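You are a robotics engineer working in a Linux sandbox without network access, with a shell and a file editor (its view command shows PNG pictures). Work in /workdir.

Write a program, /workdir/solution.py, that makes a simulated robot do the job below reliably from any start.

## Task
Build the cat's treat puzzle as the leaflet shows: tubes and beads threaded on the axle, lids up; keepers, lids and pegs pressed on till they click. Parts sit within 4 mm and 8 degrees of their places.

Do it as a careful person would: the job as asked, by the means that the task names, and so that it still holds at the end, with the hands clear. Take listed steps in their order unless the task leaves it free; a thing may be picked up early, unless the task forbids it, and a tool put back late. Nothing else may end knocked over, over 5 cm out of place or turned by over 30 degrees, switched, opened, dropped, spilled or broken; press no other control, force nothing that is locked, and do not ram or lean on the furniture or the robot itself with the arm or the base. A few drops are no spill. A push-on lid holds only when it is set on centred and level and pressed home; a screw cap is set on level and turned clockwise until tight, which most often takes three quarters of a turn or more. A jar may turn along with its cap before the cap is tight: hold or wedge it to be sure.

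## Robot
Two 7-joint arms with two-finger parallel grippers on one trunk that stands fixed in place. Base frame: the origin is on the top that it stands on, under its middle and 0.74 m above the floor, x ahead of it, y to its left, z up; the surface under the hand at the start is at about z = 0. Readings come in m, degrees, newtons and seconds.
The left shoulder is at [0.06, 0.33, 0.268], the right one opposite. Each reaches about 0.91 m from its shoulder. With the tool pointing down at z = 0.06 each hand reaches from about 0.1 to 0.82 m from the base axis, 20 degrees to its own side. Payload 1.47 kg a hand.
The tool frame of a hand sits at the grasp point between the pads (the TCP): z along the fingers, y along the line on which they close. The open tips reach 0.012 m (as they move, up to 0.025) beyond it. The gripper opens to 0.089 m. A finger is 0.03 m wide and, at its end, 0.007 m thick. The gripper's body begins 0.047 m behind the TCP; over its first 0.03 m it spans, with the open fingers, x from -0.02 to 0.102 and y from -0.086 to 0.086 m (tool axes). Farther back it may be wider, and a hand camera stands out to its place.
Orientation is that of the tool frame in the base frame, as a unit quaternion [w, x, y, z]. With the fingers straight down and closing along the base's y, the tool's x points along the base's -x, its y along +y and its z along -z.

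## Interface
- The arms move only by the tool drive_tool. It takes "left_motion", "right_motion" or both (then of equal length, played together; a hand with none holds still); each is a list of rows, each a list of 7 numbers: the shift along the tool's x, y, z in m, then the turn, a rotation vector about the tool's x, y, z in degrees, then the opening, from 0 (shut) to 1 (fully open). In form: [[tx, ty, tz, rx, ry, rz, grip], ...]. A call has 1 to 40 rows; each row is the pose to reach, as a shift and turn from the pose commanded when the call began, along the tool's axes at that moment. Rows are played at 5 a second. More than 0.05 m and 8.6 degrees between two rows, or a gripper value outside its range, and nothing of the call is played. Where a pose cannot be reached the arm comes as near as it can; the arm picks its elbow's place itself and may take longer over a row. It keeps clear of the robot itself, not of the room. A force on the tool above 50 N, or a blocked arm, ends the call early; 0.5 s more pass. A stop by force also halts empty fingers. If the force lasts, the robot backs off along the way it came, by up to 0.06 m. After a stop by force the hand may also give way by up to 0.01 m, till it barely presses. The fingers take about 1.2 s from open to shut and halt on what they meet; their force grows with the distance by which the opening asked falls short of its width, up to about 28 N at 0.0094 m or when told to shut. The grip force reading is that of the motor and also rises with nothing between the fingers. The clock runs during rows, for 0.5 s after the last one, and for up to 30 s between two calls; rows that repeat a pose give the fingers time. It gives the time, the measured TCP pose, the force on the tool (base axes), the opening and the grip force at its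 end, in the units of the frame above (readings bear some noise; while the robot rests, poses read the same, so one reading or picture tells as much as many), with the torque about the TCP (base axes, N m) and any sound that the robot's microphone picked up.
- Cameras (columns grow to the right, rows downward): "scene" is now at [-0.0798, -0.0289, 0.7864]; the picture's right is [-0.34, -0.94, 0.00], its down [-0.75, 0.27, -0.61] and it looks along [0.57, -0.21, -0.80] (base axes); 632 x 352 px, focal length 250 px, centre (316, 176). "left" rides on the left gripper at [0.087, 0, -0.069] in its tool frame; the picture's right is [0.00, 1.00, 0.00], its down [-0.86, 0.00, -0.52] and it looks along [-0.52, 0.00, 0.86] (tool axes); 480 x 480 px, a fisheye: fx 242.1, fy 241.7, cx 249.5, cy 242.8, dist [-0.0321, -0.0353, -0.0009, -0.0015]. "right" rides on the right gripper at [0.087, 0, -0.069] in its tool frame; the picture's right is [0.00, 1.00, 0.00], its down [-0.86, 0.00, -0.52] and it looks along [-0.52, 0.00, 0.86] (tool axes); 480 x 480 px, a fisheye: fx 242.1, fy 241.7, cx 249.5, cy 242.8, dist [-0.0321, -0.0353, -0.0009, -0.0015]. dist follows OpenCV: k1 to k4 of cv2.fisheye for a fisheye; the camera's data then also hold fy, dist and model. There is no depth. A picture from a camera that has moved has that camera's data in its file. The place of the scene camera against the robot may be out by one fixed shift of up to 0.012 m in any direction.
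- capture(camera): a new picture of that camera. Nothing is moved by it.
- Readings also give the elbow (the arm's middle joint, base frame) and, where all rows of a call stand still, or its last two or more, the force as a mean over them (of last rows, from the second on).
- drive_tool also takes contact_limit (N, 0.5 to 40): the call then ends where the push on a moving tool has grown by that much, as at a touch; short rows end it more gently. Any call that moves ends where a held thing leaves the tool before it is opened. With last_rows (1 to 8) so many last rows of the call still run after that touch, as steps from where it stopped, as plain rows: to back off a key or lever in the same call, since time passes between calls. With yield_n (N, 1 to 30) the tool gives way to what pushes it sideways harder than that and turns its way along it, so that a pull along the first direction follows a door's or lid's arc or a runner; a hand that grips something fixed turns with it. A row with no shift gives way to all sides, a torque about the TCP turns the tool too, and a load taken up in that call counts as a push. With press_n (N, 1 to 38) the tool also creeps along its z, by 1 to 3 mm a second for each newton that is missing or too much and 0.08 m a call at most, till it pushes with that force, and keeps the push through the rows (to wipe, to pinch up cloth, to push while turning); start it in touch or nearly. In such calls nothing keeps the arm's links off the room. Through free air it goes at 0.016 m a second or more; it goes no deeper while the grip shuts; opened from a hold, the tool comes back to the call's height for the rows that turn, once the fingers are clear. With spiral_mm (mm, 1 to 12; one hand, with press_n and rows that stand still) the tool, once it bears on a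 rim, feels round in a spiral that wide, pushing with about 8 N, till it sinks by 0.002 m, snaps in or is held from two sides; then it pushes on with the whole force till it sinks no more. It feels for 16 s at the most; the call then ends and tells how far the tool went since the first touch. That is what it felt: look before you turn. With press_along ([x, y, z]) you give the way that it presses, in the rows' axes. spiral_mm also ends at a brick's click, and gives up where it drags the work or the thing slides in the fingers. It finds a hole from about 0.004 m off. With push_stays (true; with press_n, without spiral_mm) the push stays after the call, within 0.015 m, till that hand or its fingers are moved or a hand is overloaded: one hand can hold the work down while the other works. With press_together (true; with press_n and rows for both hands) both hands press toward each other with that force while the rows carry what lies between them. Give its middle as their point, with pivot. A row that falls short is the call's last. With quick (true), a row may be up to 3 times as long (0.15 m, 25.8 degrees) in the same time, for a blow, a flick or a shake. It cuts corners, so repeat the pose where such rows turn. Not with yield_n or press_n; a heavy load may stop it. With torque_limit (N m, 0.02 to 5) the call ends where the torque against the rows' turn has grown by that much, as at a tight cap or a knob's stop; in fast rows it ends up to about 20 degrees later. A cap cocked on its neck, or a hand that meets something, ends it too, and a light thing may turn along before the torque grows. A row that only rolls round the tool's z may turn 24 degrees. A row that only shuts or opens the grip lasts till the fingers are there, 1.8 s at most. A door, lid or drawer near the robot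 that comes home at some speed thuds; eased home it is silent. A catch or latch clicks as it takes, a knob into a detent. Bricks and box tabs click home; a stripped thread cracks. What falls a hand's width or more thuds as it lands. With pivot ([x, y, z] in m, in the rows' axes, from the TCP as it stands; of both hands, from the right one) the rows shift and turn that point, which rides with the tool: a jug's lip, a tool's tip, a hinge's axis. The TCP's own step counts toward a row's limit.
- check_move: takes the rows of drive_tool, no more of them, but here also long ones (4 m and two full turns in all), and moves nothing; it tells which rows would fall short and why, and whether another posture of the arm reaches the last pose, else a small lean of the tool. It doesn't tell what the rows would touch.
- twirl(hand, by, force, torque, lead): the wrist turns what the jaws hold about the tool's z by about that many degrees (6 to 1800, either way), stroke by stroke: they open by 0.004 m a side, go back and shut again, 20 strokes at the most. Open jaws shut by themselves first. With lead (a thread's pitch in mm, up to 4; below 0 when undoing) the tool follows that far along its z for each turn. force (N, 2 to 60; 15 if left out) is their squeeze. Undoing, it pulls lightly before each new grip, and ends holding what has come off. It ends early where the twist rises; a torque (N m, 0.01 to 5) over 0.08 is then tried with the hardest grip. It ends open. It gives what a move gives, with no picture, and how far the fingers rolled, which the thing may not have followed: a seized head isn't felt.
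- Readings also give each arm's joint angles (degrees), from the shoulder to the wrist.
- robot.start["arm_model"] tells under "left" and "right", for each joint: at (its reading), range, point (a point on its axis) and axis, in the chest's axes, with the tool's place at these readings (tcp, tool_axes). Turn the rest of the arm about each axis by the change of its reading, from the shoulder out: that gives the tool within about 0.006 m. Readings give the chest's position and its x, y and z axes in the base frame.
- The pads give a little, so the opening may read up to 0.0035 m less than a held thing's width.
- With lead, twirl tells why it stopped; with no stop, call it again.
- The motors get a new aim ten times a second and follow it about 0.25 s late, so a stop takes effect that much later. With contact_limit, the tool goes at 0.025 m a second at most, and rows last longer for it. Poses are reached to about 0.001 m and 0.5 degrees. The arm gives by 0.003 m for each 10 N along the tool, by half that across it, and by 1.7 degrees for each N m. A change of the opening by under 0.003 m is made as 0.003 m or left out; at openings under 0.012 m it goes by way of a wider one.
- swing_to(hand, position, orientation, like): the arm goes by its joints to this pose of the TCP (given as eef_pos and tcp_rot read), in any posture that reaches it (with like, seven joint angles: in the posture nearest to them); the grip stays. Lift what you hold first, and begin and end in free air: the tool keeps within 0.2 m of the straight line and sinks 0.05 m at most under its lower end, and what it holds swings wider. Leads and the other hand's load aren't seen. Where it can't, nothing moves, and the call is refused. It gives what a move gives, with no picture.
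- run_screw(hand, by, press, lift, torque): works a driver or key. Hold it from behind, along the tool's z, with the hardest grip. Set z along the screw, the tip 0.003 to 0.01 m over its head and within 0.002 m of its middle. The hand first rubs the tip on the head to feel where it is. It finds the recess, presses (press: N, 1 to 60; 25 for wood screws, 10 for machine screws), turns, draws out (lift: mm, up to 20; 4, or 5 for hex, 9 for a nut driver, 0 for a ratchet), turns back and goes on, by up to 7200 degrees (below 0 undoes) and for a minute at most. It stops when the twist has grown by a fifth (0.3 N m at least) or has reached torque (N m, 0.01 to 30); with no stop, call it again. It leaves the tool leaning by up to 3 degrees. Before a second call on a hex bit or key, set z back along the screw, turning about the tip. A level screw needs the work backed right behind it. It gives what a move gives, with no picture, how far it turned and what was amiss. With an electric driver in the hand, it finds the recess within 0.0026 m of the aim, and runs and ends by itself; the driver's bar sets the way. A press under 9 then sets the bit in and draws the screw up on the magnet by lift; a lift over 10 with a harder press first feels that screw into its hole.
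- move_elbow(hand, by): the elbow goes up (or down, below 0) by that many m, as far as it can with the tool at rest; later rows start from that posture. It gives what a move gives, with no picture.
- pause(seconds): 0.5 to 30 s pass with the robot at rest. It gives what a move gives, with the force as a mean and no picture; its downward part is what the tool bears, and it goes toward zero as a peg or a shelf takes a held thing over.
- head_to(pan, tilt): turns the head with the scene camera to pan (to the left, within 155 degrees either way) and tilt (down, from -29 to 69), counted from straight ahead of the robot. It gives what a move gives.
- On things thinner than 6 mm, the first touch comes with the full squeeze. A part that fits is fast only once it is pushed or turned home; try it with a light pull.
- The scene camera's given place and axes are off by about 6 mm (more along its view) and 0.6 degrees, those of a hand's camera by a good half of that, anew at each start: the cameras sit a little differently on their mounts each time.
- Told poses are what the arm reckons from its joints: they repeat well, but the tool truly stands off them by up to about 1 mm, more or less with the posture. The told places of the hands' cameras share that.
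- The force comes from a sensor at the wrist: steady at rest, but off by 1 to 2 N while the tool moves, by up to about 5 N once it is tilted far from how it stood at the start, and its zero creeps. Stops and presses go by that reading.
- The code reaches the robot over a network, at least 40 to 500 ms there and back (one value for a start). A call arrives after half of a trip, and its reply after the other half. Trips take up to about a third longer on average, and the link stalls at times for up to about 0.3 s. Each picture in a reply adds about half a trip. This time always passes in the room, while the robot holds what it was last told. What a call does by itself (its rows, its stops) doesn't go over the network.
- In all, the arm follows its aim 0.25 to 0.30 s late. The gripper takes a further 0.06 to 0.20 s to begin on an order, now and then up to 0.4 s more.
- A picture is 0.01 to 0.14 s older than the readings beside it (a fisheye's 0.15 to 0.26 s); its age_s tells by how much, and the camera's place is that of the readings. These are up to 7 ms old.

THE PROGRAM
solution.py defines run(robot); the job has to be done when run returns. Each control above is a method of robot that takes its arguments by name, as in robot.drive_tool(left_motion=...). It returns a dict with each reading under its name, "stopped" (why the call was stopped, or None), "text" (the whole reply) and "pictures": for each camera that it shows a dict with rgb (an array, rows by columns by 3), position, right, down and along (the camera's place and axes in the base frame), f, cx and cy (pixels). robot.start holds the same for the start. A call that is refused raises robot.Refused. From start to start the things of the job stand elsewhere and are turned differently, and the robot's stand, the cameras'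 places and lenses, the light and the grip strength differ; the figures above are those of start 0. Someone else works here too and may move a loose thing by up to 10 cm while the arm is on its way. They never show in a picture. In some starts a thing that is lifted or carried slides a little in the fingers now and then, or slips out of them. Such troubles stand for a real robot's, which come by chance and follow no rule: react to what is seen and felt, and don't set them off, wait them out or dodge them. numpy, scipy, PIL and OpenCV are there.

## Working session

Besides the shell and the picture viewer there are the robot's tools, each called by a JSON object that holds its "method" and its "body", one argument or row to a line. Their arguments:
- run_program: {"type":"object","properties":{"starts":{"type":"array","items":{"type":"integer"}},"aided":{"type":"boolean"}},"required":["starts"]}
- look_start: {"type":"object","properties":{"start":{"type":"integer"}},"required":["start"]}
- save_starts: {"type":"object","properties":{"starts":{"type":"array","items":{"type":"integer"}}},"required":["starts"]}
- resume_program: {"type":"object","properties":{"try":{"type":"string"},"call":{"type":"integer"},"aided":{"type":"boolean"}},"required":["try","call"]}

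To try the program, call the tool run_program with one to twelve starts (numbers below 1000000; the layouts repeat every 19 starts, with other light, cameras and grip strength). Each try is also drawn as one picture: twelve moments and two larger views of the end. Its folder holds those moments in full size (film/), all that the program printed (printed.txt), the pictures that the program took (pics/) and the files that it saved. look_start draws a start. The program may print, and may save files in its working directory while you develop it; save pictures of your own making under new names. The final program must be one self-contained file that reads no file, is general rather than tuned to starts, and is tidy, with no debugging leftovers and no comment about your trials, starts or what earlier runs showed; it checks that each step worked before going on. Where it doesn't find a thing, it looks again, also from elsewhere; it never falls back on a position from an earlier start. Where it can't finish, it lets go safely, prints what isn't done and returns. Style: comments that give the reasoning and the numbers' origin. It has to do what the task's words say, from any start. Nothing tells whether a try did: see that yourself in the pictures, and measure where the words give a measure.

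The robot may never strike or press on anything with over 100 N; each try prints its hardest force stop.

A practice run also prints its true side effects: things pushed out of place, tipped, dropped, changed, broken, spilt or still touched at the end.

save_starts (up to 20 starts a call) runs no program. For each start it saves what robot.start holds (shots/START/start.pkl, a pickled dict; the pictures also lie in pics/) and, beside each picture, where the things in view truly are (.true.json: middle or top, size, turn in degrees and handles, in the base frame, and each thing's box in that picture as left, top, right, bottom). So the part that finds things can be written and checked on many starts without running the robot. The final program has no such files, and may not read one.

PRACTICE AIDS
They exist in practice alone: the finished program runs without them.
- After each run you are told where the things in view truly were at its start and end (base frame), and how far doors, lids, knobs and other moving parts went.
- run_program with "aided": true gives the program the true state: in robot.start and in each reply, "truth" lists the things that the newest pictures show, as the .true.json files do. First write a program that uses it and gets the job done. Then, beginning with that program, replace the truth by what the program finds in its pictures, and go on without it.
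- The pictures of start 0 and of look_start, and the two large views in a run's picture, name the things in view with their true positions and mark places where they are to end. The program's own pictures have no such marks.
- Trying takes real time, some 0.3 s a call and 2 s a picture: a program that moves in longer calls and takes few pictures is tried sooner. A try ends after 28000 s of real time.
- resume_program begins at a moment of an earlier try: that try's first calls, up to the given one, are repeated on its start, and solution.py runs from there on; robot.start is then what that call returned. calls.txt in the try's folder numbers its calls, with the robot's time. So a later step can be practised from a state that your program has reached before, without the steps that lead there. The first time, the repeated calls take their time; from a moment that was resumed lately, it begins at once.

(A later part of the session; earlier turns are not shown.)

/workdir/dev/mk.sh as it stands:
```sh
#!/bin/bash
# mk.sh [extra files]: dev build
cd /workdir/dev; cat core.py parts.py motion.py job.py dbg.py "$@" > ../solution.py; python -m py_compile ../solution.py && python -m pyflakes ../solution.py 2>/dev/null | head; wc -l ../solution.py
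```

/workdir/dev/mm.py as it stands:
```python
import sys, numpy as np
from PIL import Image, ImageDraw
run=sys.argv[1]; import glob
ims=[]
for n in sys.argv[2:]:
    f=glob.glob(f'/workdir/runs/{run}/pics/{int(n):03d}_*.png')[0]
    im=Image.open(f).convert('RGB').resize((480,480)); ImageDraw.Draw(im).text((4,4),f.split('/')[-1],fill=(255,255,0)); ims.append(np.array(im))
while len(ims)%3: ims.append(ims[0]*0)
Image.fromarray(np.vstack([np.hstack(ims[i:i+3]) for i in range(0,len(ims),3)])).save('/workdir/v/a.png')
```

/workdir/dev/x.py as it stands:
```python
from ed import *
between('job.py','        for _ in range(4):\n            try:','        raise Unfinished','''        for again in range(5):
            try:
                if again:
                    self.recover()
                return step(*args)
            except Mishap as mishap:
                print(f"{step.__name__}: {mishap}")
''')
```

View /workdir/v/a.png

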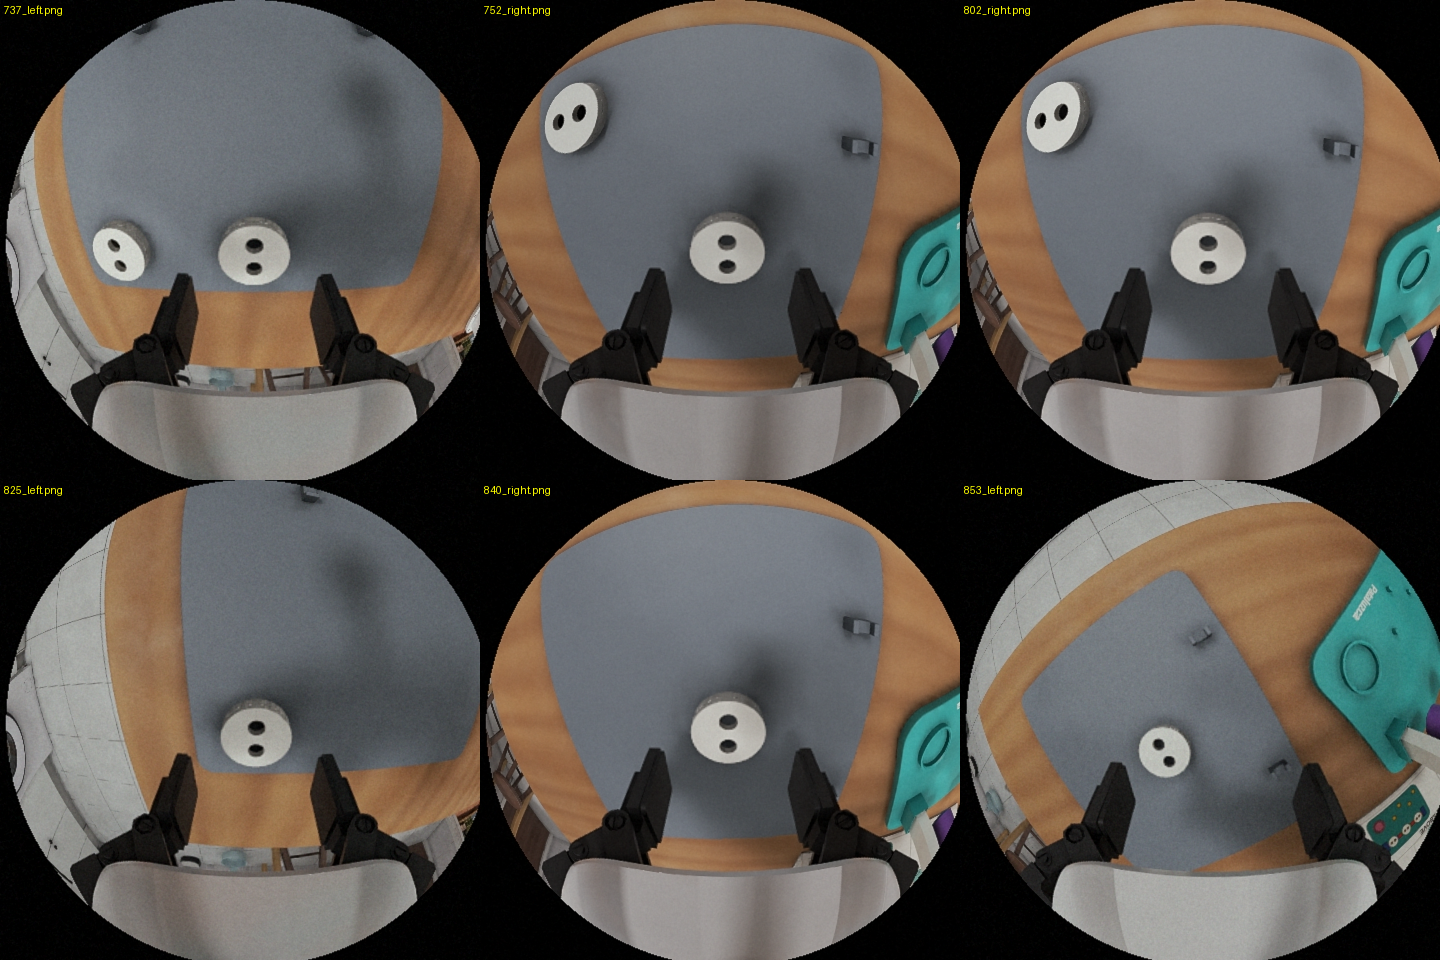

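```bash
cd /workdir/dev && cat ../runs/065_start1000/pics/840_right.json; echo; cat vis.py; cat t45.py; sed -n 1,255p motion.py
```

```text
{"position": [0.6298, 0.1042, 0.1438], "right": [0.0006, -1.0, -0.0017], "down": [-0.8546, -0.0014, 0.5193], "along": [-0.5193, 0.0011, -0.8546], "f": 242.1, "cx": 249.5, "cy": 242.8, "fy": 241.7, "dist": [-0.0321, -0.0353, -0.0009, -0.0015], "model": "fisheye", "age_s": 0.167}
import pickle,time,glob,json
exec(open('/workdir/dev/core.py').read()); exec(open('/workdir/dev/parts.py').read()); exec(open('/workdir/dev/motion.py').read())
np.set_printoptions(precision=4,suppress=True,linewidth=170)
def load(p,cal=None):
    d=pickle.load(open(p,'rb')); v=View(d['pic'],Pose(d['state']['p'],d['state']['R']),np.zeros(6) if cal is None else cal,d.get('balance',np.ones(3))); v.state=d.get('state'); v.truth=d.get('truth'); v.d=d
    if v.state: v.hand=Pose(v.state['p'],v.state['R']); v.screens=[(hand_shape(v.state["w"]),v.hand,[OPEN_FINGERS])]
    return v
def plane(s,o,ex,ey,w,h,res):
    a,b=np.meshgrid(np.arange(-w/2,w/2,res),np.arange(-h/2,h/2,res))
    uv=s.project(np.array(o)+a[...,None]*np.array(ex)+b[...,None]*np.array(ey)).astype(np.float32)
    return cv2.remap(s.rgb,uv[...,0],uv[...,1],cv2.INTER_CUBIC).clip(0,255).astype(np.uint8)
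def grid(im,w,h,res,step=0.005):
    im=im[:,:,::-1].copy(); o=im.copy()
    for k in range(-int(w/2/step),int(w/2/step)+1):
        x=int(round((k*step+w/2)/res)); cv2.line(o,(x,0),(x,im.shape[0]),(255,255,0) if k else (0,0,255),1)
        if k%2==0:
            for q in(im,o): cv2.putText(q,str(int(round(k*step*1000))),(x+2,12),0,0.4,(0,0,255),1)
    for k in range(-int(h/2/step),int(h/2/step)+1):
        y=int(round((k*step+h/2)/res)); cv2.line(o,(0,y),(im.shape[1],y),(255,255,0) if k else (0,0,255),1)
        if k%2==0:
            for q in(im,o): cv2.putText(q,str(int(round(k*step*1000))),(2,y-2),0,0.4,(0,0,255),1)
    return cv2.addWeighted(im,0.7,o,0.3,0)
def tile(ims,cols,out=None):
    H=max(i.shape[0] for i in ims); W=max(i.shape[1] for i in ims)
    ims=[cv2.copyMakeBorder(i,0,H-i.shape[0],0,W-i.shape[1],0) for i in ims]
    while len(ims)%cols: ims.append(ims[0]*0)
    im=np.vstack([np.hstack(ims[i:i+cols]) for i in range(0,len(ims),cols)])
    if out: cv2.imwrite(out,im)
    return im
def overlay(v,items,size=600,edges=3,margin=12,label='',full=False):
    px=np.vstack([p.outline(v,q)[1] for p,q in items]+[np.zeros((0,2))])
    if len(px)==0 or full: px=np.array([[0,0],[479,479]]); margin=0
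    lo,hi=px.min(0)-margin,px.max(0)+margin; c=(lo+hi)/2; s=size/max(hi-lo)
    M=np.array([[s,0,size/2-s*c[0]],[0,s,size/2-s*c[1]]])
    im=cv2.warpAffine(v.rgb,M,(size,size),flags=cv2.INTER_CUBIC).clip(0,255).astype(np.uint8)[:,:,::-1].copy()
    T=lambda u:tuple(np.round((u*s+M[:,2])*8).astype(int))
    for p,q in items:
        for u in p.outline(v,q)[1]: cv2.circle(im,T(u),10,(255,0,255),-1,cv2.LINE_AA,3)
        if edges:
            for u in p.edges(v,q,edges)[1]: cv2.circle(im,T(u),8,(0,255,0),-1,cv2.LINE_AA,3)
    cv2.putText(im,label,(5,18),0,0.5,(0,255,255),2)
    return im
def views(run,label=None,side=None):
    out=[]
    for p in sorted(glob.glob(f'/workdir/runs/{run}/v*.pkl')):
        d=pickle.load(open(p,'rb'))
        if (label is None or d['label'].startswith(label)) and side in (None,d['side']):
            v=load(p,d['mount'].copy()); v.n=int(p[-7:-4]); v.label=d['label']; out.append(v)
    return out
def true(v,name): return [standing([*t['centre'][:2],t['foot_top_z'][0]],t['yaw']) for t in v.truth if name in t['name']]

def tp(t):
    n=t['name']
    if n=='axle': return standing(t['centre']-AXLE.line,wrap(t['yaw'],180))
    return standing([*t['centre'][:2],t['foot_top_z'][0]],t['yaw']-(90 if n=='upright' else 0))
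KEY={'upright':'upright','keeper':'axle keeper','lid':'tube lid','peg':'maze peg','bead':'spacer bead','cup':'paw cup','axle':'axle','base':'cat puzzle base','green tube':'green treat tube','orange tube':'orange treat tube','purple tube':'purple treat tube'}
def err(truth,part,pose):
    T=[tp(t) for t in truth if t['name']==KEY[part.name]]
    if not T: return None
    t=min(T,key=lambda t:np.linalg.norm(t.p-pose.p))
    return np.r_[(pose.p-t.p)*1000,wrap(pose.yaw-t.yaw,180) if part.period else 0].round(1)
def recal(run,side='right'):
    V=views(run,None,side); C=[v for v in V if v.label=='calibrate'][-5:]
    base=Pose(*C[-1].d['things'][0][1:3]); mount=np.zeros(6)
    for v in V: v.mount=mount
    def arrange(u):
        mount[:]=u[:6]*np.repeat([0.004,0.007],3)
        pose=base.nudged(np.r_[u[6:9]*(0.01,0.01,0.001),0,0,u[9]*0.05])
        return [(BASE.patches[0],v,pose) for v in C]+[(OPEN_FINGERS,v,v.hand) for v in C]
    arrange(fit(arrange,10,(14,8,4,2))[0]); return V
PARTS={p.name+('#%d'%i if i else ''):p for k in [BASE,UPRIGHT,KEEPER,LID,PEG,BEAD,CUP,ORANGE,GREEN,PURPLE,AXLE,TRAIN] for i,p in enumerate(k.attitudes)}; PARTS['upright#9']=UPENDED[UPRIGHT]; PARTS['keeper#9']=PARTS['keeper#3']=UPENDED[KEEPER]
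def things(v,name): return [Pose(p,R) for n,p,R,k in v.d['things'] if n==name]
def screens(v):
    v.screens=v.screens[:1]+[(PARTS[n].solids,Pose(p,R),PARTS[n].patches) for n,p,R,k in v.d['things'][1:] if k and n in PARTS and np.linalg.norm((p-v.eye.p)[:2])<0.25]
exec(open('vis.py').read())
import sys
ims=[]
for a in sys.argv[1:]:
    run,n,name=a.split(':'); part=[p for k,p in PARTS.items() if k.startswith(name)][0]
    if '_' not in run: run='018_start'+run
    v=[v for v in views(run) if v.n==int(n)][0]; screens(v)
    T=[tp(t) for t in v.truth if t['name']==KEY[part.name]]
    q=min(T,key=lambda q:np.linalg.norm((q.p-v.eye.p)[:2]))
    q,m=part.check(v,q)
    ims.append(overlay(v,[(p,q) for p in part.patches],size=440,label=f'{run[-2:]} {v.n} {v.label[:10]} {m:.2f}'))
tile(ims,4,'/workdir/v/a.png')


# ---------------------------------------------------------------- the hands

FULL_OPENING = 0.0887
DOWN = np.diag([1.0, -1.0, -1.0])
# The hand camera's place and line of sight in the tool's frame; pitched by OVERHEAD it looks straight down.
CAMERA, SIGHT, OVERHEAD = np.array([0.087, 0, -0.069]), unit(np.array([-0.52, 0, 0.855])), -31


class Mishap(Exception):
    """Something went wrong that another attempt may put right."""


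def tool(p, yaw, pitch=0.0):
    """A hand pointing down, its camera side towards yaw; pitch leans the fingers away from the camera."""
    return Pose(p, turn(Z, yaw) @ turn(Y, pitch) @ DOWN)


def sighting(at, distance, R):
    """The hand, turned by R, with at in the middle of its camera's picture."""
    return Pose(at - R @ (SIGHT * distance + CAMERA), R)


def looking(at, distance, yaw, pitch=OVERHEAD):
    return sighting(at, distance, tool(at, yaw, pitch).R)


def heading(pose):
    """The yaw of tool(), read from the line on which the fingers close."""
    return np.degrees(np.arctan2(pose.R[0, 1], -pose.R[1, 1]))


def fingertips(opening):
    """The fingers' four end corners. They swing on links 55 mm long: 12 mm beyond the TCP when open, 24 when shut."""
    reach = np.sqrt(0.055 ** 2 - (opening / 2 - 0.0089) ** 2) - 0.030
    return np.array([(x, y * opening / 2, reach) for x in (-0.015, 0.015) for y in (-1, 1)])


def hand_shape(opening):
    """Body, fingers and knuckles in the tool's frame, a little larger than they look from the camera."""
    inner, end = opening / 2 / MM + 1.2, fingertips(opening)[0, 2] / MM
    solids = [box((-25, 35), (-70, 70), (-75, -49))]
    for side in (-1, 1):
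        solids.append(Solid([(x, side * (inner + y), end + z) for x in (-17, 17)
                             for y, z in ((0, 1), (7, 1), (12, -20), (15, -45), (0, -60))]))
        solids.append(Solid([(x, side * y, z) for x in (-19, 19)
                             for y, z in ((inner, end - 36), (inner + 18, end - 36), (inner + 42, -50), (5, -55))]))
    return solids


OPEN_FINGERS = Patch([box((-13.6, 15.3), (side * 44.35, side * 52), (-26, 10)) for side in (-1, 1)], darkness, lit=-10)
CAMERA_AND_WRIST = [box((35, 102), (-30, 30), (-110, -47)), box((-30, 35), (-55, 55), (-110, -75)),
                    lathe([(-240, 48), (-110, 48)])]


class Hand:
    def __init__(self, robot, side, rest):
        self.robot, self.side, self.rest = robot, side, rest
        self.model = robot.start["arm_model"][side]
        self.chest = np.array(robot.start["chest position"])
        self.shoulder = self.chest + self.model["point"][1]
        self.mount, self.balance = np.zeros(6), colour_balance(robot.start["pictures"][side]["rgb"])
        self.load, self.in_hand, self.held_width, self.clicked = None, None, 0, False
        self.read(robot.start)
        self.opening = min(self.width, FULL_OPENING)
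        self.aim = self.pose

    def read(self, reply):
        w, *xyz = reply[self.side + "_tcp_rot"]
        self.pose = Pose(reply[self.side + "_eef_pos"], Rotation.from_quat([*xyz, w]).as_matrix())
        self.force = np.array(reply[self.side + "_wrist_force"])
        self.width = reply[self.side + "_gripper_width"]
        self.elbow = np.array(reply[self.side + "_elbow"])
        # Passing over the shoulder can leave its first and third joints half a turn round, near the first one's stop.
        self.twisted = abs(reply[self.side + "_joint angles"][2]) > 80
        self.reply = reply
        self.clicked |= reply.get("heard") == "snap"
        if self.load:
            self.load.pose = self.pose * self.in_hand
            # The pads give by up to 3.5 mm, so only fingers that have closed further have lost the part.
            if self.width < self.held_width - 0.0055 or "left the tool" in (reply["stopped"] or ""):
                lost, self.load = self.load, None
                lost.known = False
                raise Mishap(f"the {lost.part.name} slipped out of the fingers")
        return reply

    def shape(self, opening=None):
        return hand_shape(opening or max(self.width, self.opening)) + CAMERA_AND_WRIST

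    def overlap(self):
        """How far the load's top stands above the fingertips, and so how far it could slide without dropping."""
        return self.load.skin[:, 2].max() - (self.pose * fingertips(self.width))[:, 2].min()

    def calm(self):
        """The arm creeps on after a move, and a picture is up to 0.26 s older than the place it is given."""
        self.read(self.robot.pause(seconds=0.7))

    def picture(self):
        view = View(self.robot.capture(camera=self.side)["pictures"][self.side], self.pose, self.mount, self.balance)
        view.screens.append((hand_shape(self.width), self.pose, [OPEN_FINGERS]))
        return view

    def kinematics(self, joints):
        """The tool's pose, and each joint's point and axis, at these joint angles."""
        chain, points, axes = Pose(self.chest), [], []
        for point, axis, by in zip(self.model["point"], self.model["axis"], joints - self.model["at"]):
            points.append(chain * point)
            axes.append(chain.R @ axis)
            spin = turn(unit(np.array(axis)), by)
            chain = chain * Pose(point - spin @ point, spin)
        hand = Pose(self.model["tcp"], nearest_rotation(np.array(self.model["tool_axes"]).T))
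        return chain * hand, np.array(points), np.array(axes)

    def elbow_up(self, goal):
        """Joint angles for goal with the elbow high (third joint straight), and how far they miss it."""
        joints = np.array([0.0, 10, 0, 90, 0, 80, 0])
        low, high = np.array(self.model["range"]).T
        moving = [0, 1, 3, 4, 5, 6]
        for _ in range(60):
            pose, points, axes = self.kinematics(joints)
            miss = np.r_[goal.p - pose.p, 0.3 * Rotation.from_matrix(goal.R @ pose.R.T).as_rotvec()]
            if np.linalg.norm(miss) < 1e-4:
                break
            rates = np.r_[np.cross(axes, pose.p - points).T, 0.3 * axes.T][:, moving]
            step = np.linalg.solve(rates.T @ rates + 2e-4 * np.eye(6), rates.T @ miss)
            joints[moving] += np.degrees(step) * min(1, 0.3 / abs(step).max())
            joints[:6] = np.clip(joints, low, high)[:6]
        return joints, np.linalg.norm(miss)

    def reaches(self, goal, roll=160):
        """With 15 mm to spare, and short of the ends of the elbow's and the wrist's ranges.
        Stretched any further, the upper arm would come down on the easel."""
        joints, miss = self.elbow_up(goal.shifted(0.015 * unit((goal.p - self.shoulder) * (1, 1, 0))))
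        return miss < 5e-4 and 45 < joints[3] < 170 and abs(joints[6]) < roll

    def at_ease(self, goal):
        """In reach and with the wrist bent: to get past a straight wrist, the arm swings its elbow far down."""
        return self.reaches(goal) and self.elbow_up(goal)[0][5] > 10

    def wrist_room(self, goal, points):
        """The sixth joint's housing stands off the tool's axis: about 190 mm long and 100 thick."""
        _, joints, axes = self.kinematics(self.elbow_up(goal)[0])
        housing = joints[5] + np.outer((-0.045, 0, 0.045), axes[5])
        return np.linalg.norm(points - housing[:, None], axis=-1).min() - 0.05

    def nearest(self, pose):
        """pose, drawn towards the middle of the arm's range until it is in reach."""
        for _ in range(20):
            if self.reaches(pose, roll=np.inf):
                break
            pose = pose.shifted(0.02 * unit((self.shoulder + 0.4 * X - pose.p) * (1, 1, 0)))
        return pose

    def outwards(self, p):
        """The direction in which the arm reaches out to p."""
        x, y, _ = p - self.shoulder
        return np.degrees(np.arctan2(y, x))

    def roll(self, pose):
        return wrap(heading(pose) - self.outwards(pose.p))

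    def bearing(self, pose):
        """The heading, counted so that it never jumps within the wrist's range."""
        return self.outwards(pose.p) + self.roll(pose)

    def path(self, start, goal, step):
        """Poses on a straight line. The hand turns about the vertical, which keeps a load upright. Where its pitch
        changes anyway, it rolls about itself instead, which keeps the wrist from swinging out of reach."""
        by = self.bearing(goal) - self.bearing(start)
        lean = Rotation.from_matrix(goal.R @ start.R.T @ turn(Z, -by)).as_rotvec(degrees=True)
        if np.linalg.norm(lean) < 10:
            def turned(k):
                return turn(Z, by * (k - 1)) @ turn(lean, k) @ turn(Z, by) @ start.R
        else:
            lean = Rotation.from_matrix(goal.R @ turn(Z, by) @ start.R.T).as_rotvec(degrees=True)

            def turned(k):
                return turn(lean, k) @ start.R @ turn(Z, -by * k)
        swept = Rotation.from_matrix([turned(k + 0.01) @ turned(k).T for k in (0, 0.5, 1)]).magnitude().max() / 0.01
        count = int(max(1, np.ceil(np.linalg.norm(goal.p - start.p) / step), np.ceil(np.degrees(swept) / 8)))
        return [Pose(start.p + (goal.p - start.p) * k, turned(k)) for k in np.arange(1, count + 1) / count]

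    def drive(self, poses, **options):
        rows = [self.aim.inverse() * pose for pose in poses]
        rows = [[*row.p, *Rotation.from_matrix(row.R).as_rotvec(degrees=True), self.opening / FULL_OPENING] for row in rows]
        self.aim = poses[-1]
        return self.read(self.robot.drive_tool(**{self.side + "_motion": np.array(rows).tolist()}, **options))

    def follow(self, stations, step=None, **feeling):
        """Through free air; returns whether the hand got to the last of the stations.
        The elbow sinks as the hand turns, so it is brought up again after every 70 degrees."""
        step = step or (0.03 if self.load else 0.045)
        poses = [self.pose]
        for station in stations:
            poses += self.path(poses[-1], station, step)
        turned = np.cumsum(Rotation.from_matrix([a.R.T @ b.R for a, b in zip(poses, poses[1:])]).magnitude())
        stages = np.degrees(turned) // 70 + np.arange(len(turned)) // 40
        self.aim = self.pose
        for stage in np.unique(stages):
            if stage:
                self.raise_elbow()
            if self.drive(list(compress(poses[1:], stages == stage)), **feeling)["stopped"]:
                self.raise_elbow()
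                if feeling:
                    return False
                raise Mishap(f"the {self.side} arm was stopped on its way")
        return self.is_at(stations[-1], 0.006)

    def is_at(self, goal, within):
        """A turn counts by how far it moves the wrist, 0.12 m away."""
        miss = self.pose.inverse() * goal
        return max(np.linalg.norm(miss.p), 0.12 * Rotation.from_matrix(miss.R).magnitude()) < within

    def move(self, *goals, step=None):
        """Each goal is held for a row, so that no corner is cut."""
        if not self.follow([goal for goal in goals for _ in range(2)], step):
            raise Mishap(f"the {self.side} arm fell short")

    def touch(self, goal, step=0.003):
        """Slowly towards goal. Returns how far short of it the hand met something."""
        self.aim = self.pose
        way = unit(goal.p - self.pose.p)
        # All of it has to fit into one call's 40 rows.
        step = max(step, np.linalg.norm(goal.p - self.pose.p) / 38)
        self.drive(self.path(self.pose, goal, step) + [goal], contact_limit=4)
        self.aim = self.pose
        return (goal.p - self.pose.p) @ way

    def steer(self, aim):
        """A step in touch with something, where the arm stays behind its aim. The last rows give a mean force."""
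        self.drive(self.path(self.aim, aim, 0.004) + [aim] * 2)

    def grip(self, opening):
        self.opening = opening
        self.drive([self.aim] * 2)

    def swing(self, goal):
        x, y, z, w = Rotation.from_matrix(goal.R).as_quat()
        self.read(self.robot.swing_to(hand=self.side, position=goal.p.tolist(), orientation=[w, x, y, z],
                                      like=self.elbow_up(goal)[0].tolist()))
        self.aim = self.pose

    def straighten(self):
        """Back to the posture with the elbow high. The hand strays on the way, so this is done well above everything."""
        x, y, z = self.pose.p
        high = self.nearest(Pose((max(x, 0.48), y, 0.33), self.pose.R))
        self.follow([self.pose.shifted(max(0.3 - z, 0) * Z), high])
        self.swing(high)

    def raise_elbow(self):
        """Left to itself the elbow sinks sideways, which makes the arm soft and brings it near the easel."""
        sunk = self.kinematics(self.elbow_up(self.pose)[0])[1][3, 2] - self.elbow[2]
        if sunk > 0.02:
            self.read(self.robot.move_elbow(hand=self.side, by=float(sunk)))
```

```bash
cd /workdir/dev && cat ../runs/065_start1007/printed.txt; ls ../runs/065_start1007/pics/*.png | xargs -n1 basename | sort -n | tail -75 | tr '\n' ' '
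```

```text
fit_lid: the lid slipped out of the fingers
fit_lid: the lid is not where it seemed to be, or out of reach
fit_lid: the lid is not where it seemed to be, or out of reach
fit_lid: the lid is not where it seemed to be, or out of reach
fit_lid: the lid is not where it seemed to be, or out of reach
fit_lid: the lid is not where it seemed to be, or out of reach
fit_lid: the lid is not where it seemed to be, or out of reach
fit_lid: the lid is not where it seemed to be, or out of reach
fit_lid: the lid slipped out of the fingers
fit_lid: the lid slipped out of the fingers
Not done: lid on the green tube, lid on the purple tube, peg 1, peg 2, peg 3, peg 4, cup, finding all parts in their places at the end
490_right.png 499_right.png 504_right.png 510_right.png 527_right.png 534_right.png 553_right.png 561_right.png 581_left.png 596_right.png 604_right.png 607_right.png 611_right.png 616_right.png 622_right.png 638_left.png 651_left.png 656_left.png 659_left.png 663_left.png 667_left.png 672_left.png 687_left.png 691_left.png 694_left.png 698_left.png 702_left.png 708_left.png 723_left.png 736_left.png 741_left.png 744_left.png 749_left.png 753_left.png 758_left.png 770_left.png 774_left.png 778_left.png 790_left.png 804_left.png 808_left.png 811_left.png 815_left.png 819_left.png 823_left.png 835_left.png 849_left.png 861_left.png 866_left.png 869_left.png 874_left.png 878_left.png 883_left.png 897_left.png 901_left.png 904_left.png 908_left.png 912_left.png 916_left.png 928_left.png 942_left.png 954_left.png 959_left.png 962_left.png 967_left.png 971_left.png 976_left.png 990_left.png 995_left.png 1007_left.png 1016_left.png 1019_left.png 1024_left.png 1028_left.png 1034_left.png 
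```

```bash
cd /workdir/dev && python mm.py 065_start1007 581 596 616 622 638 651 667 672 687
```

```text
(no output)
```

View /workdir/v/a.png

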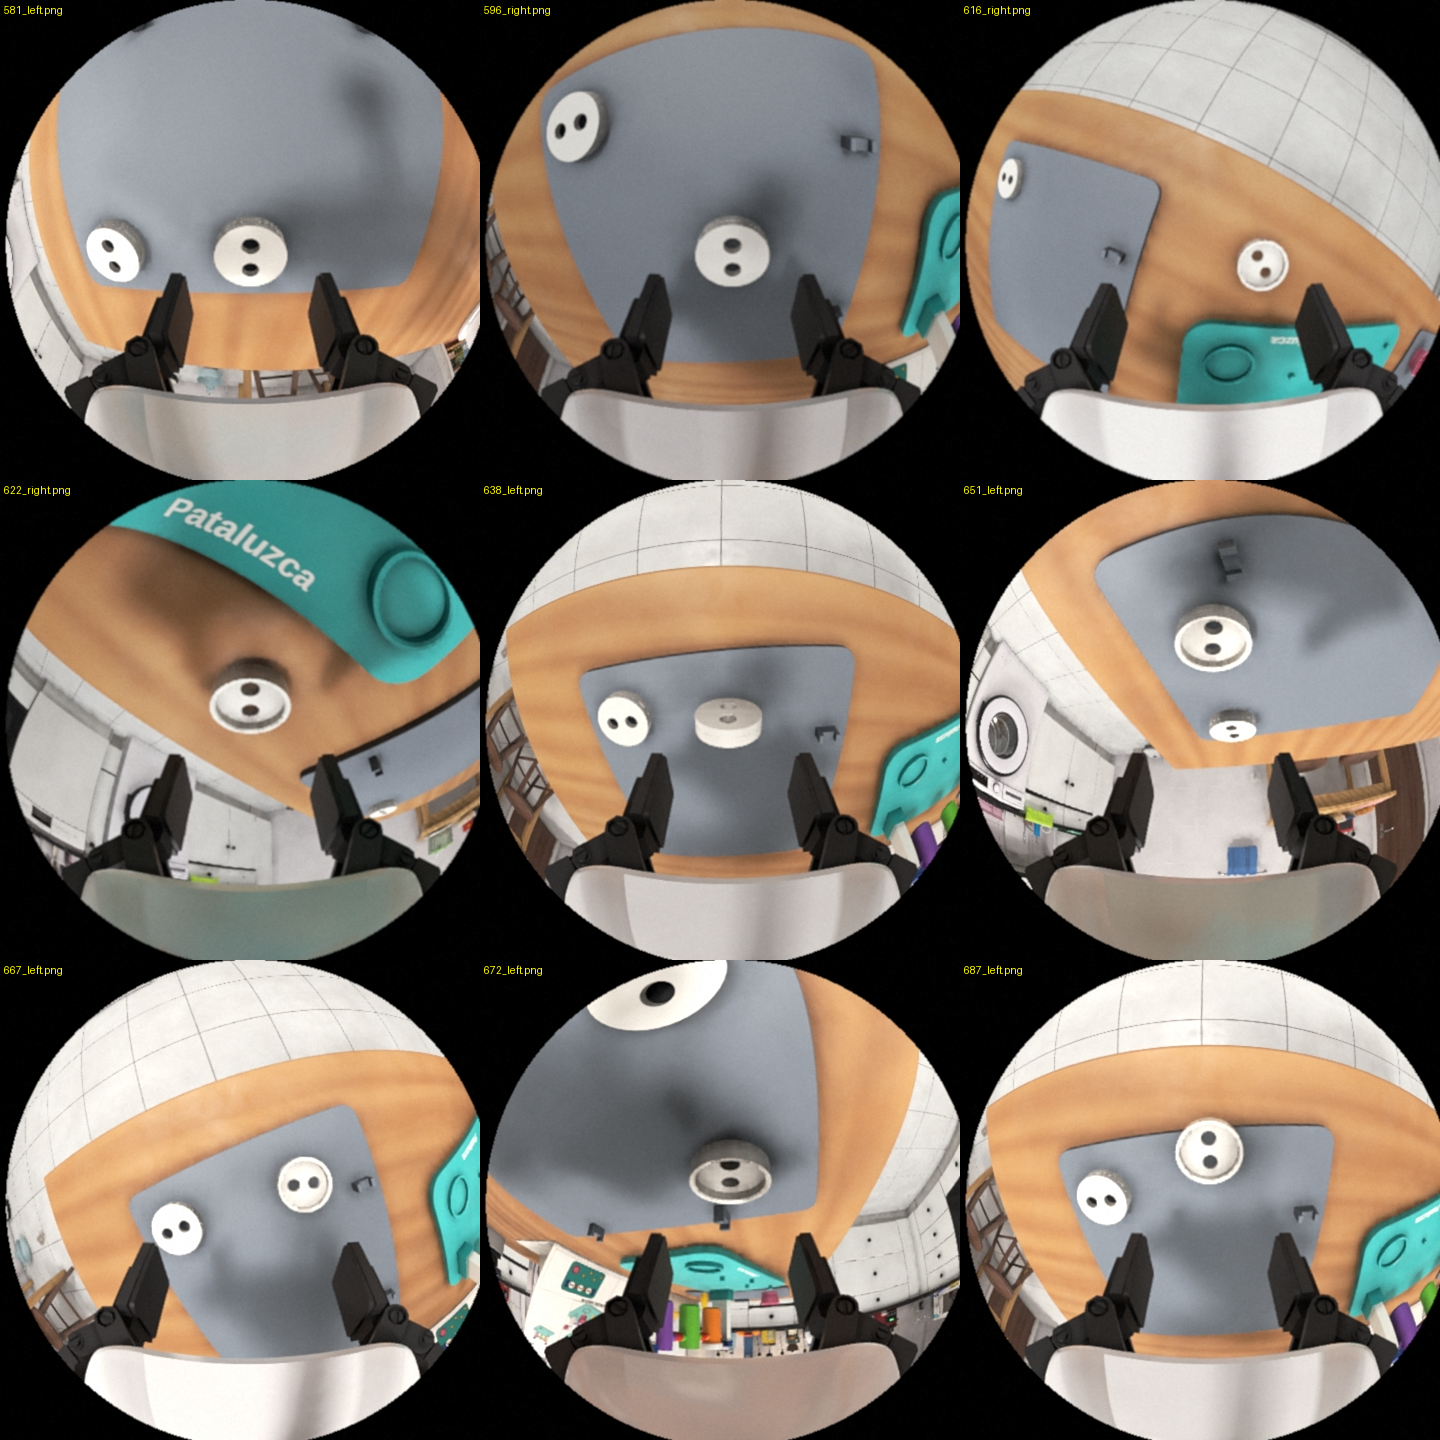

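```bash
cd /workdir/dev && sed -i 's/resize((480,480))/resize((360,360))/; s/len(ims)%3/len(ims)%4/; s/ims\[i:i+3\]) for i in range(0,len(ims),3)/ims[i:i+4]) for i in range(0,len(ims),4)/' mm.py && python mm.py 065_start1007 708 723 736 758 770 774 778 790 804 823 835 849 861 883 897 976
```

```text
(no output)
```

View /workdir/v/a.png

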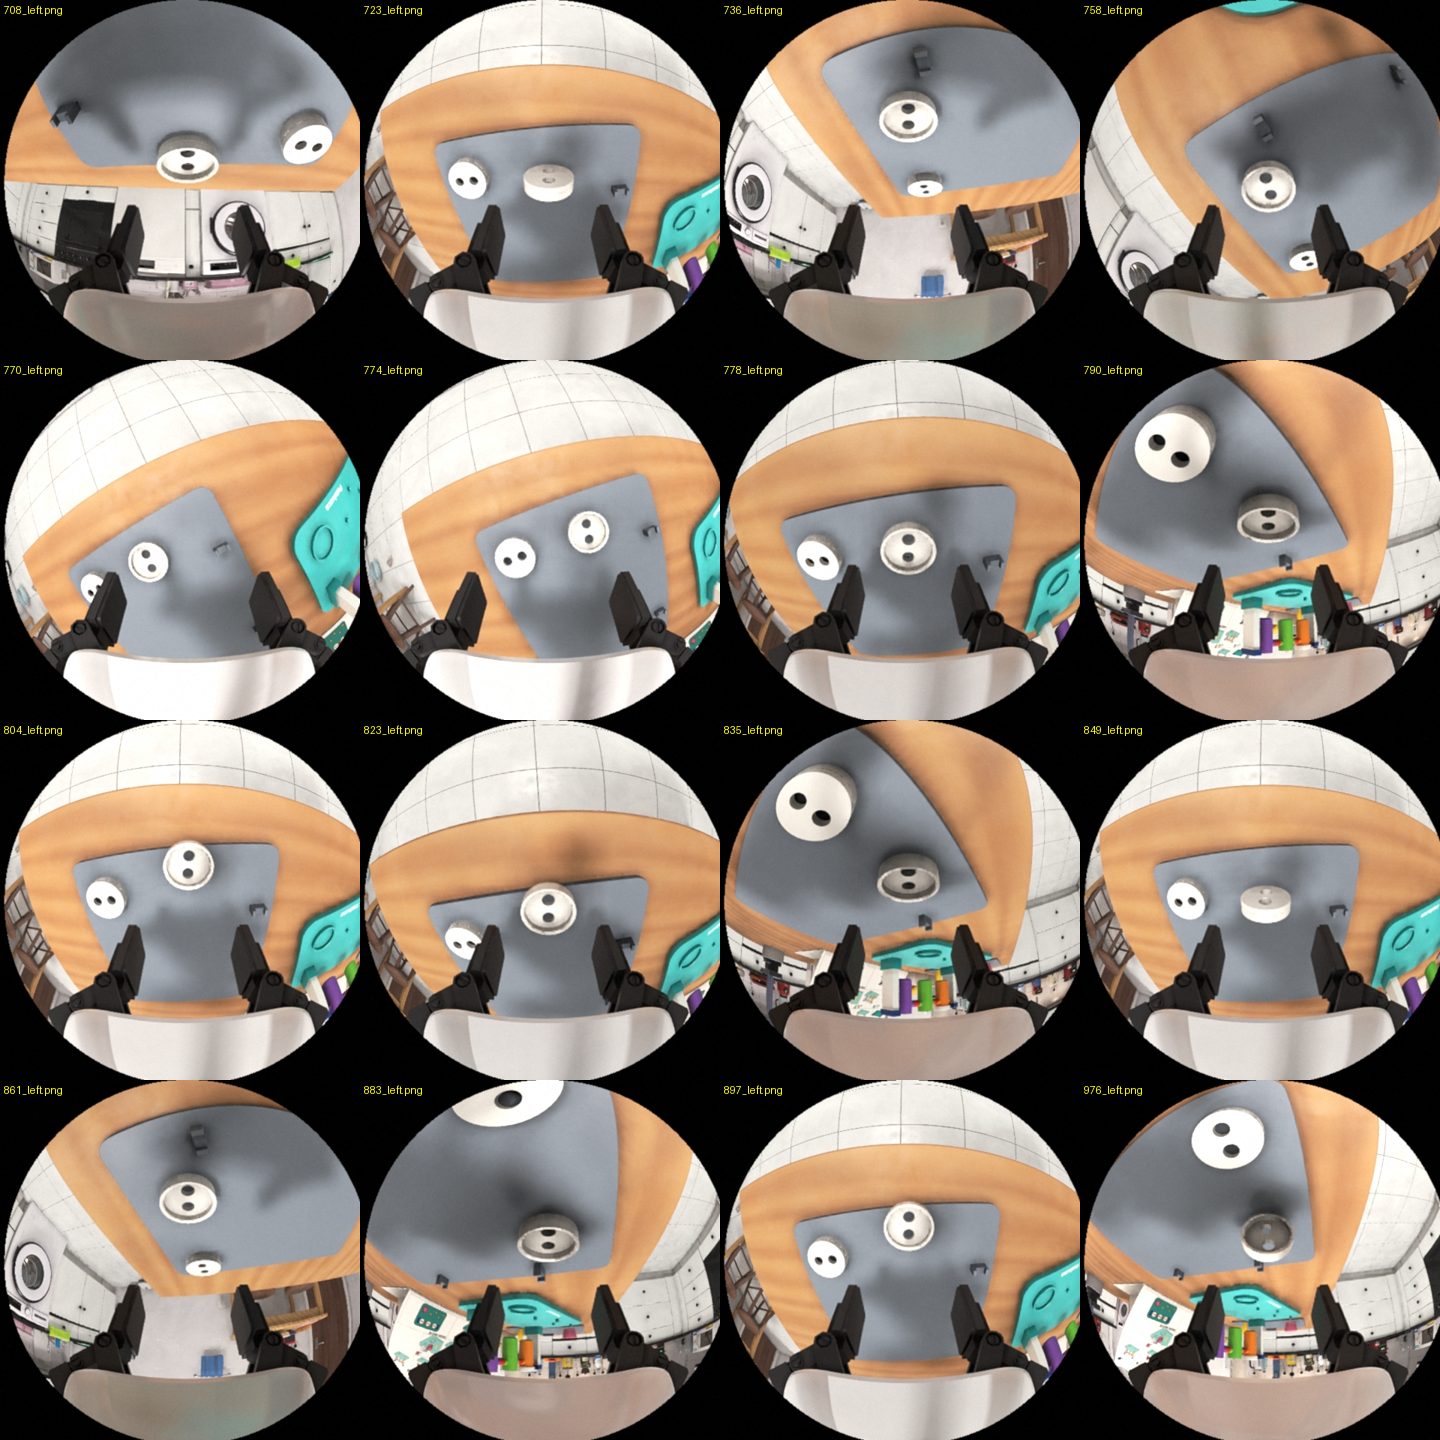

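```bash
cd /workdir/dev && mkdir -p bak065 && cp core.py parts.py motion.py job.py dbg.py bak065/ && cp ../solution.py bak065/solution_final.py && cat dbg.py rs.sh drop.py
```

```text
import pickle, sys as _sys, traceback as _tb, base64 as _b64, builtins as _bi
np.set_printoptions(precision=1,suppress=True,linewidth=250)
_log=open('log.txt','w',buffering=1); _S={'calls':0,'pics':0,'t':0,'truth':None,'att':0,'job':None}; _known={}
def log(*a): _bi.print(f"{_S['t']:6.0f} c{_S['calls']}",*a,file=_log)
def print(*a):
    e=_sys.exc_info()[1]
    if e is not None and not isinstance(e,Mishap): a+=('BUG',_tb.format_exc()[-400:])
    log('!!',*a); _bi.print(f"{_S['t']:.0f}",*a)
def _who(k=2): return '<'.join(f.name for f in _tb.extract_stack()[::-1] if f.name[0] not in '_<' and f.name not in('attempt','build','run','look','log') and f.filename==_who.__code__.co_filename)[:60]
def _watch(truth):
    if truth: _S['truth']=truth
    for t in truth or []:
        c=np.r_[t['centre'],t.get('tilt',0)/1000]; K=_known.setdefault(t['name'],[])
        if not any(np.linalg.norm(c-k)<0.0025 for k in K):
            if _S['pics']>14: log(f"      truth {t['name']} {t['centre']} yaw {t['yaw']} tilt {t.get('tilt')}")
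            K.append(c)
class _Robot:
    def __init__(s,r): s.r=r; s.start=dict(r.start); s.Refused=r.Refused
    def __getattr__(s,n):
        def _call(**k):
            rep=getattr(s.r,n)(**k); _S['calls']+=1; _S['t']=rep.get('time',_S['t'])
            if n in('move_elbow','swing_to'): log('  ',n,k.get('hand'),k.get('by'),np.round(rep[k['hand']+'_joint angles']))
            if rep.get('stopped') or rep.get('heard'): log('   STOP' if rep.get('stopped') else '   HEARD',(rep.get('stopped') or '')[:70],rep.get('heard'),_who(),*([np.round(rep['right_joint angles']),np.round(rep['left_joint angles'])] if 'blocked' in (rep.get('stopped') or '') else []))
            return rep
        return _call
def _picture(h):
    r=h.robot.capture(camera=h.side); pic=r['pictures'][h.side]; _S['pics']+=1; j=_S['job']; label=_who()
    pickle.dump({'pic':pic,'truth':r.get('truth'),'side':h.side,'mount':h.mount.copy(),'balance':h.balance,'label':label,'state':{'p':h.pose.p,'R':h.pose.R,'w':h.width},
       'things':[(_nm(t.part),t.pose.p,t.pose.R,t.known) for t in [j.base]+j.kit]},open(f"v{_S['pics']:03d}.pkl",'wb'))
    log(f"  pic {_S['pics']} {h.side[0]} {label}"); _watch(r.get('truth'))
    v=View(pic,h.pose,h.mount,h.balance); v.screens.append((hand_shape(h.width),h.pose,[OPEN_FINGERS])); _S['view']=v; return v
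Hand.picture=_picture
_KEY={'threaded axle':'green treat tube','upright':'upright','keeper':'axle keeper','lid':'tube lid','peg':'maze peg','bead':'spacer bead','cup':'paw cup','axle':'axle','base':'cat puzzle base','green tube':'green treat tube','orange tube':'orange treat tube','purple tube':'purple treat tube'}
def _err(part,pose):
    T=[t for t in _S['truth'] or [] if t['name']==_KEY[part.name]]
    if not T: return ''
    c=pose*(part.line if part.kind is AXLE else (0,0,part.height/2)); t=min(T,key=lambda t:np.linalg.norm(t['centre']-c))
    return (f"true z {t['foot_top_z']} " if part is AXLE else '')+(f"tilt {t.get('tilt')} " if t.get('tilt',0)>3 else '')+'vs truth '+str(np.r_[(c-t['centre'])*1000,wrap(pose.yaw-t['yaw']+(90 if part is UPRIGHT else 0),180) if part.period else 0])
_PARTS=[p for k in[BASE,UPRIGHT,KEEPER,LID,PEG,BEAD,CUP,ORANGE,GREEN,PURPLE,AXLE,TRAIN] for p in k.attitudes[:3]+([UPENDED[k]] if k is KEEPER else k.attitudes[3:]) if p is not UPRIGHT.attitudes[2]]+[UPENDED[UPRIGHT],UPRIGHT.attitudes[2]]
def _nm(p): return p.name+('' if p is p.kind else '#'+str(p.kind.attitudes.index(p) if p in p.kind.attitudes else 9 if p in UPENDED.values() else 'M'))
_refine=refine
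def refine(patches,views,pose,*a,**k):
    q,m=_refine(patches,views,pose,*a,**k); f=_sys._getframe(1).f_code.co_name
    if f not in('find','level','<listcomp>','<genexpr>','check_load','calibrate'):
        part=[p for p in _PARTS if patches[0] in p.patches]
        if part:
            part=part[0]; log('    fit',f,_nm(part),'d',(q.p-pose.p)*1000,Rotation.from_matrix(q.R@pose.R.T).as_rotvec(degrees=True),f'm {m:.2f}',_err(part,q),*(['tip',(q*AXLE_TIP).p*1000] if part is AXLE else []))
    return q,m
def _wrap(cls,name,after):
    f=getattr(cls,name)
    def _g(s,*a,**k):
        r=f(s,*a,**k); after(s,r,*a); return r
    _g.__name__=name; setattr(cls,name,_g)
_wrap(Rod,'check',lambda s,r,*a:log('    rod',f'm {r[1]:.2f}',_err(AXLE,r[0])))
_wrap(Hand,'steer',lambda s,r,*a:log('     steer',s.pose.p*1000,'lag',(s.aim.p-s.pose.p)*1000,'F',s.force,'M',np.array(s.reply[s.side+'_moment'])*10,*(['FL',np.array(s.reply['left_wrist_force'])] if _S['job'].left.load else [])))
_wrap(Hand,'touch',lambda s,r,*a:log(f'    touch {_who()[:22]} short {r*1000:.1f}',s.pose.p*1000,'F',s.force))
_wrap(Hand,'grip',lambda s,r,*a:log(f'    grip {a[0]:.3f} w {s.width}','F',s.force,'J',np.round(s.reply[s.side+'_joint angles']).astype(int)))
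_wrap(Job,'calibrate',lambda s,r,h:log(' CAL',h.side,h.mount*1000,_err(BASE,s.base.pose)))
_wrap(Job,'lay_out_bench',lambda s,r:log(' BENCH',s.bench.p*1000,s.easel))
_wrap(Job,'pocket_shade',lambda s,r,t:log(f' pocket {r:.2f}',round(t.pose.yaw)))
def _load(s,h,v):
    before=h.load.pose; _check_load(s,h,v); q,m=_refine(h.load.part.patches,[v],h.load.pose,(0.5,1.5,4,0,1,0),standing(h.pose.p,heading(h.pose)))
    log('    load',_nm(h.load.part),'slid',(h.load.pose.p-before.p)*1000,'refit',(q.p-h.load.pose.p)*1000,f'm {m:.2f}',_err(h.load.part,h.load.pose))
_check_load=Job.check_load; Job.check_load=_load
def _found(s,r,views,around,radius,count,strayed):
    r=sorted(r,key=lambda f:-f[1]); (_S['att']>4 or not r or r[0][1]<0.8) and log('    find',_nm(s),*[f'{m:.2f} t{p.tilt:.0f} z{p.p[2]*1000:.0f} {_err(s,p).replace('vs truth ','') or p.p*1000}' for p,m in r[:3] if m>0.4])
_wrap(Part,'find',_found); _wrap(Rod,'find',_found)
def _state(j):
    P=lambda p:p and (p.p.tolist(),p.R.tolist())
    return {'att':_S['att'],'balance':[h.balance.tolist() for h in(j.left,j.right)],'things':[(P(t.pose),t.known,P(t.seat),P(t.home),P(t.taken_from),_PARTS.index(t.part if t.part in _PARTS else t.part.kind)) for t in [j.base]+j.kit],'spots':[p.tolist() for p in j.spots],'threaded':[j.kit.index(t) for t in j.threaded],'places':[float(j.tube_places.get(p,0)) for p in TUBES],'bench':P(j.bench),'easel':[float(e) for e in j.easel],
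      'hands':[(h.mount.tolist(),h.load and j.kit.index(h.load),P(h.in_hand),float(h.opening),h.load is not None) for h in(j.left,j.right)],'start':{k:j.left.robot.start[k] for k in('arm_model','chest position')}}
def _restore(j,d):
    P=lambda p:p and Pose(*p)
    for t,(p,k,s,h,f,i) in zip([j.base]+j.kit,d['things']): t.pose,t.known,t.seat,t.home,t.taken_from,t.part=P(p),k,P(s),P(h),P(f),_PARTS[i]
    j.spots=[np.array(p) for p in d['spots']]
    j.threaded=[j.kit[i] for i in d['threaded']]; j.tube_places=dict(zip(TUBES,d.get('places',[]))); j.bench=P(d['bench']); j.easel=d['easel'] if type(d['easel']) is list else (0.342,d['easel'])
    for h,(m,l,ih,o,has) in zip((j.left,j.right),d['hands']): h.mount[:]=m; h.load=j.kit[l] if has else None; h.in_hand=P(ih); h.opening=o; h.held_width=h.width
    j.left.balance,j.right.balance=np.array(d.get('balance',np.ones((2,3))))
_attempt=Job.attempt
def _att(j,step,*a):
    _S['att']+=1
    if RESUME and _S['att']<RESUME['att']: return True
    if RESUME and _S['att']==RESUME['att']: _restore(j,RESUME)
    if _S['att']==HOOK_AT: hook(j)
    if _S['att']==STOP_AT: return False
    log('STEP',_S['att'],step.__name__,*[getattr(x,'name',getattr(x,'side','')) for x in a]); pickle.dump(_state(j),open(f"ck{_S['att']:02d}_c{_S['calls']}.pkl",'wb'))
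    return _attempt(j,step,*a)
Job.attempt=_att
_init=Job.__init__; _swing=Hand.swing
def _jinit(j,robot): _S['job']=j; _init(j,robot)
Job.__init__=_jinit
_run=run
def run(robot):
    r=_Robot(robot)
    if RESUME: r.start.update(RESUME['start'],pictures={k:{'rgb':np.ones((480,480,3))} for k in('left','right')}); _S['pics']=300
    try: _run(r)
    except Exception: print(_tb.format_exc()[-900:])
    print('end',_S['calls'],'calls',_S['pics'],'pics')
_pick=Job.pick
def _lpick(j,hand,thing,holds):
    room,hold,op=j.grasp(hand,thing,holds); q=thing.pose*hold
    log('   pick',hand.side,_nm(thing.part),f'w {thing.part.width*1000:.0f} room {room*1000:.1f} heading {heading(q):.0f} lean {180-q.tilt:.0f} tips z {(q*fingertips(thing.part.width))[:,2].min()*1000:.1f} snags {len(thing.snags)}',(q.p-thing.pose.p)*1000)
    return _pick(j,hand,thing,holds)
Job.pick=_lpick
RESUME=None; HOOK_AT=STOP_AT=0
_wrap(Job,'identify',lambda s,r,t,*a:_S['att']>4 and log('   identified',t.known and _nm(t.part),t.pose.p*1000,round(t.pose.yaw),'tilt',round(t.pose.tilt)))
_wrap(Job,'free_spot',lambda s,r,h,*a:log('   spot',h.side,_nm(h.load.part),r.p*1000,round(r.yaw),'heading',round(heading(s.holding(h,r))),'for',*[u.side for u,_ in a]))

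_wrap(Hand,'follow',lambda s,r,st,*a:r or log('    SHORT',_who(),(st[-1].p-s.pose.p)*1000,Rotation.from_matrix(st[-1].R@s.pose.R.T).as_rotvec(degrees=True),np.round(s.reply[s.side+'_joint angles']),s.reply['text'][:0]))
#!/bin/bash
# rs.sh RUN STEP [more extra lines]
cd /workdir/dev; f=$(ls ../runs/$1/ck$2_c*.pkl); python - "$f" > extra.py <<'P'
import pickle,sys,json
d=pickle.load(open(sys.argv[1],'rb'))
print('RESUME=',repr(json.loads(json.dumps(d,default=lambda o:o.tolist()))))
P
[ -n "$3" ] && echo "$3" >> extra.py; ./mk.sh extra.py; echo $f

def _trial_goal(j,kind,rng):
    b=j.base.pose
    if kind is LID: return (j.train.seat.shifted((j.tube_places[list(TUBES)[rng.integers(3)]],0,0.0814)),90,(0,))
    if kind is KEEPER: return (standing(SOCKET*(rng.choice([-1,1]),1,0)+0.1363*Z),90,None)
    if kind is PEG: return (standing(STUDS[rng.integers(4)],-90),0,None)
    if kind is CUP: return (standing(RING,-90),0,None)
    if kind is UPRIGHT: return (standing(SOCKET*(rng.choice([-1,1]),1,1),-90),0,None)
    if kind is BEAD: return (b.inverse()*j.bench*Pose((-0.05,0,0.03)),j.bench.yaw-180,None)
    return (b.inverse()*j.bench*Pose((-0.05,0,0)),j.bench.yaw,(0,-15,-30,-40))
def _drop(j,hand,thing,seat,rng):
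    goal=j.holding(hand,j.base.pose*seat).shifted((0.056 if thing.part is UPRIGHT else 0.037)*Z)
    way=j.route(hand,goal)+[goal]; k=rng.integers(2,len(way)); u=rng.random()
    last=Pose(way[k-1].p*(1-u)+way[k].p*u,way[k].R)
    hand.follow(way[:k]+[last],step=0.012)
    log('DROP',_nm(thing.part),thing.pose.p*1000,'base frame',(j.base.pose.inverse()*thing.pose.p)*1000)
    w=thing.part.width; hand.load=None; thing.known=False; hand.grip(w+0.004); hand.move(hand.pose.shifted(0.05*Z)); hand.grip(0)
def hook(j):
    global print
    rng=np.random.default_rng(SEED+int(j.base.pose.p[0]*1e4)); say=print; print=lambda *a:log('!!',*a); res=[]; dead=[]
    for k,kind in enumerate(KINDS):
        L=[t for t in j.loose(kind) if t not in dead]
        if not L: continue
        thing=L[rng.integers(len(L))]; seat,towards,pitches=_trial_goal(j,kind,rng); hand=j.left if kind in TUBES else j.right
        def take(): j.take(hand,thing,towards,pitches)
        def drop(): take(); _drop(j,hand,thing,seat,rng)
        def recover(): take(); j.set_down(hand,j.free_spot(hand) if rng.random()<0.3 or kind in(UPRIGHT,LID) else standing(thing.home.p,thing.home.yaw if kind.period else hand.load.pose.yaw)); thing.known=kind is not BEAD
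        log('TRIAL',k,kind.name); ok=_attempt(j,drop); c=_S['calls']; ok=ok and _attempt(j,recover)
        log('RESULT',k,kind.name,ok,_S['calls']-c); res.append(f"{kind.name}:{_S['calls']-c if ok else 'FAIL'}")
        if not ok:
            dead.append(thing); _attempt(j,j.retire)
    say(*res); print=say
```

```bash
cd /workdir/dev && echo "STOP_AT=6" > x.py && ./mk.sh x.py
```

```text
2086 ../solution.py
```

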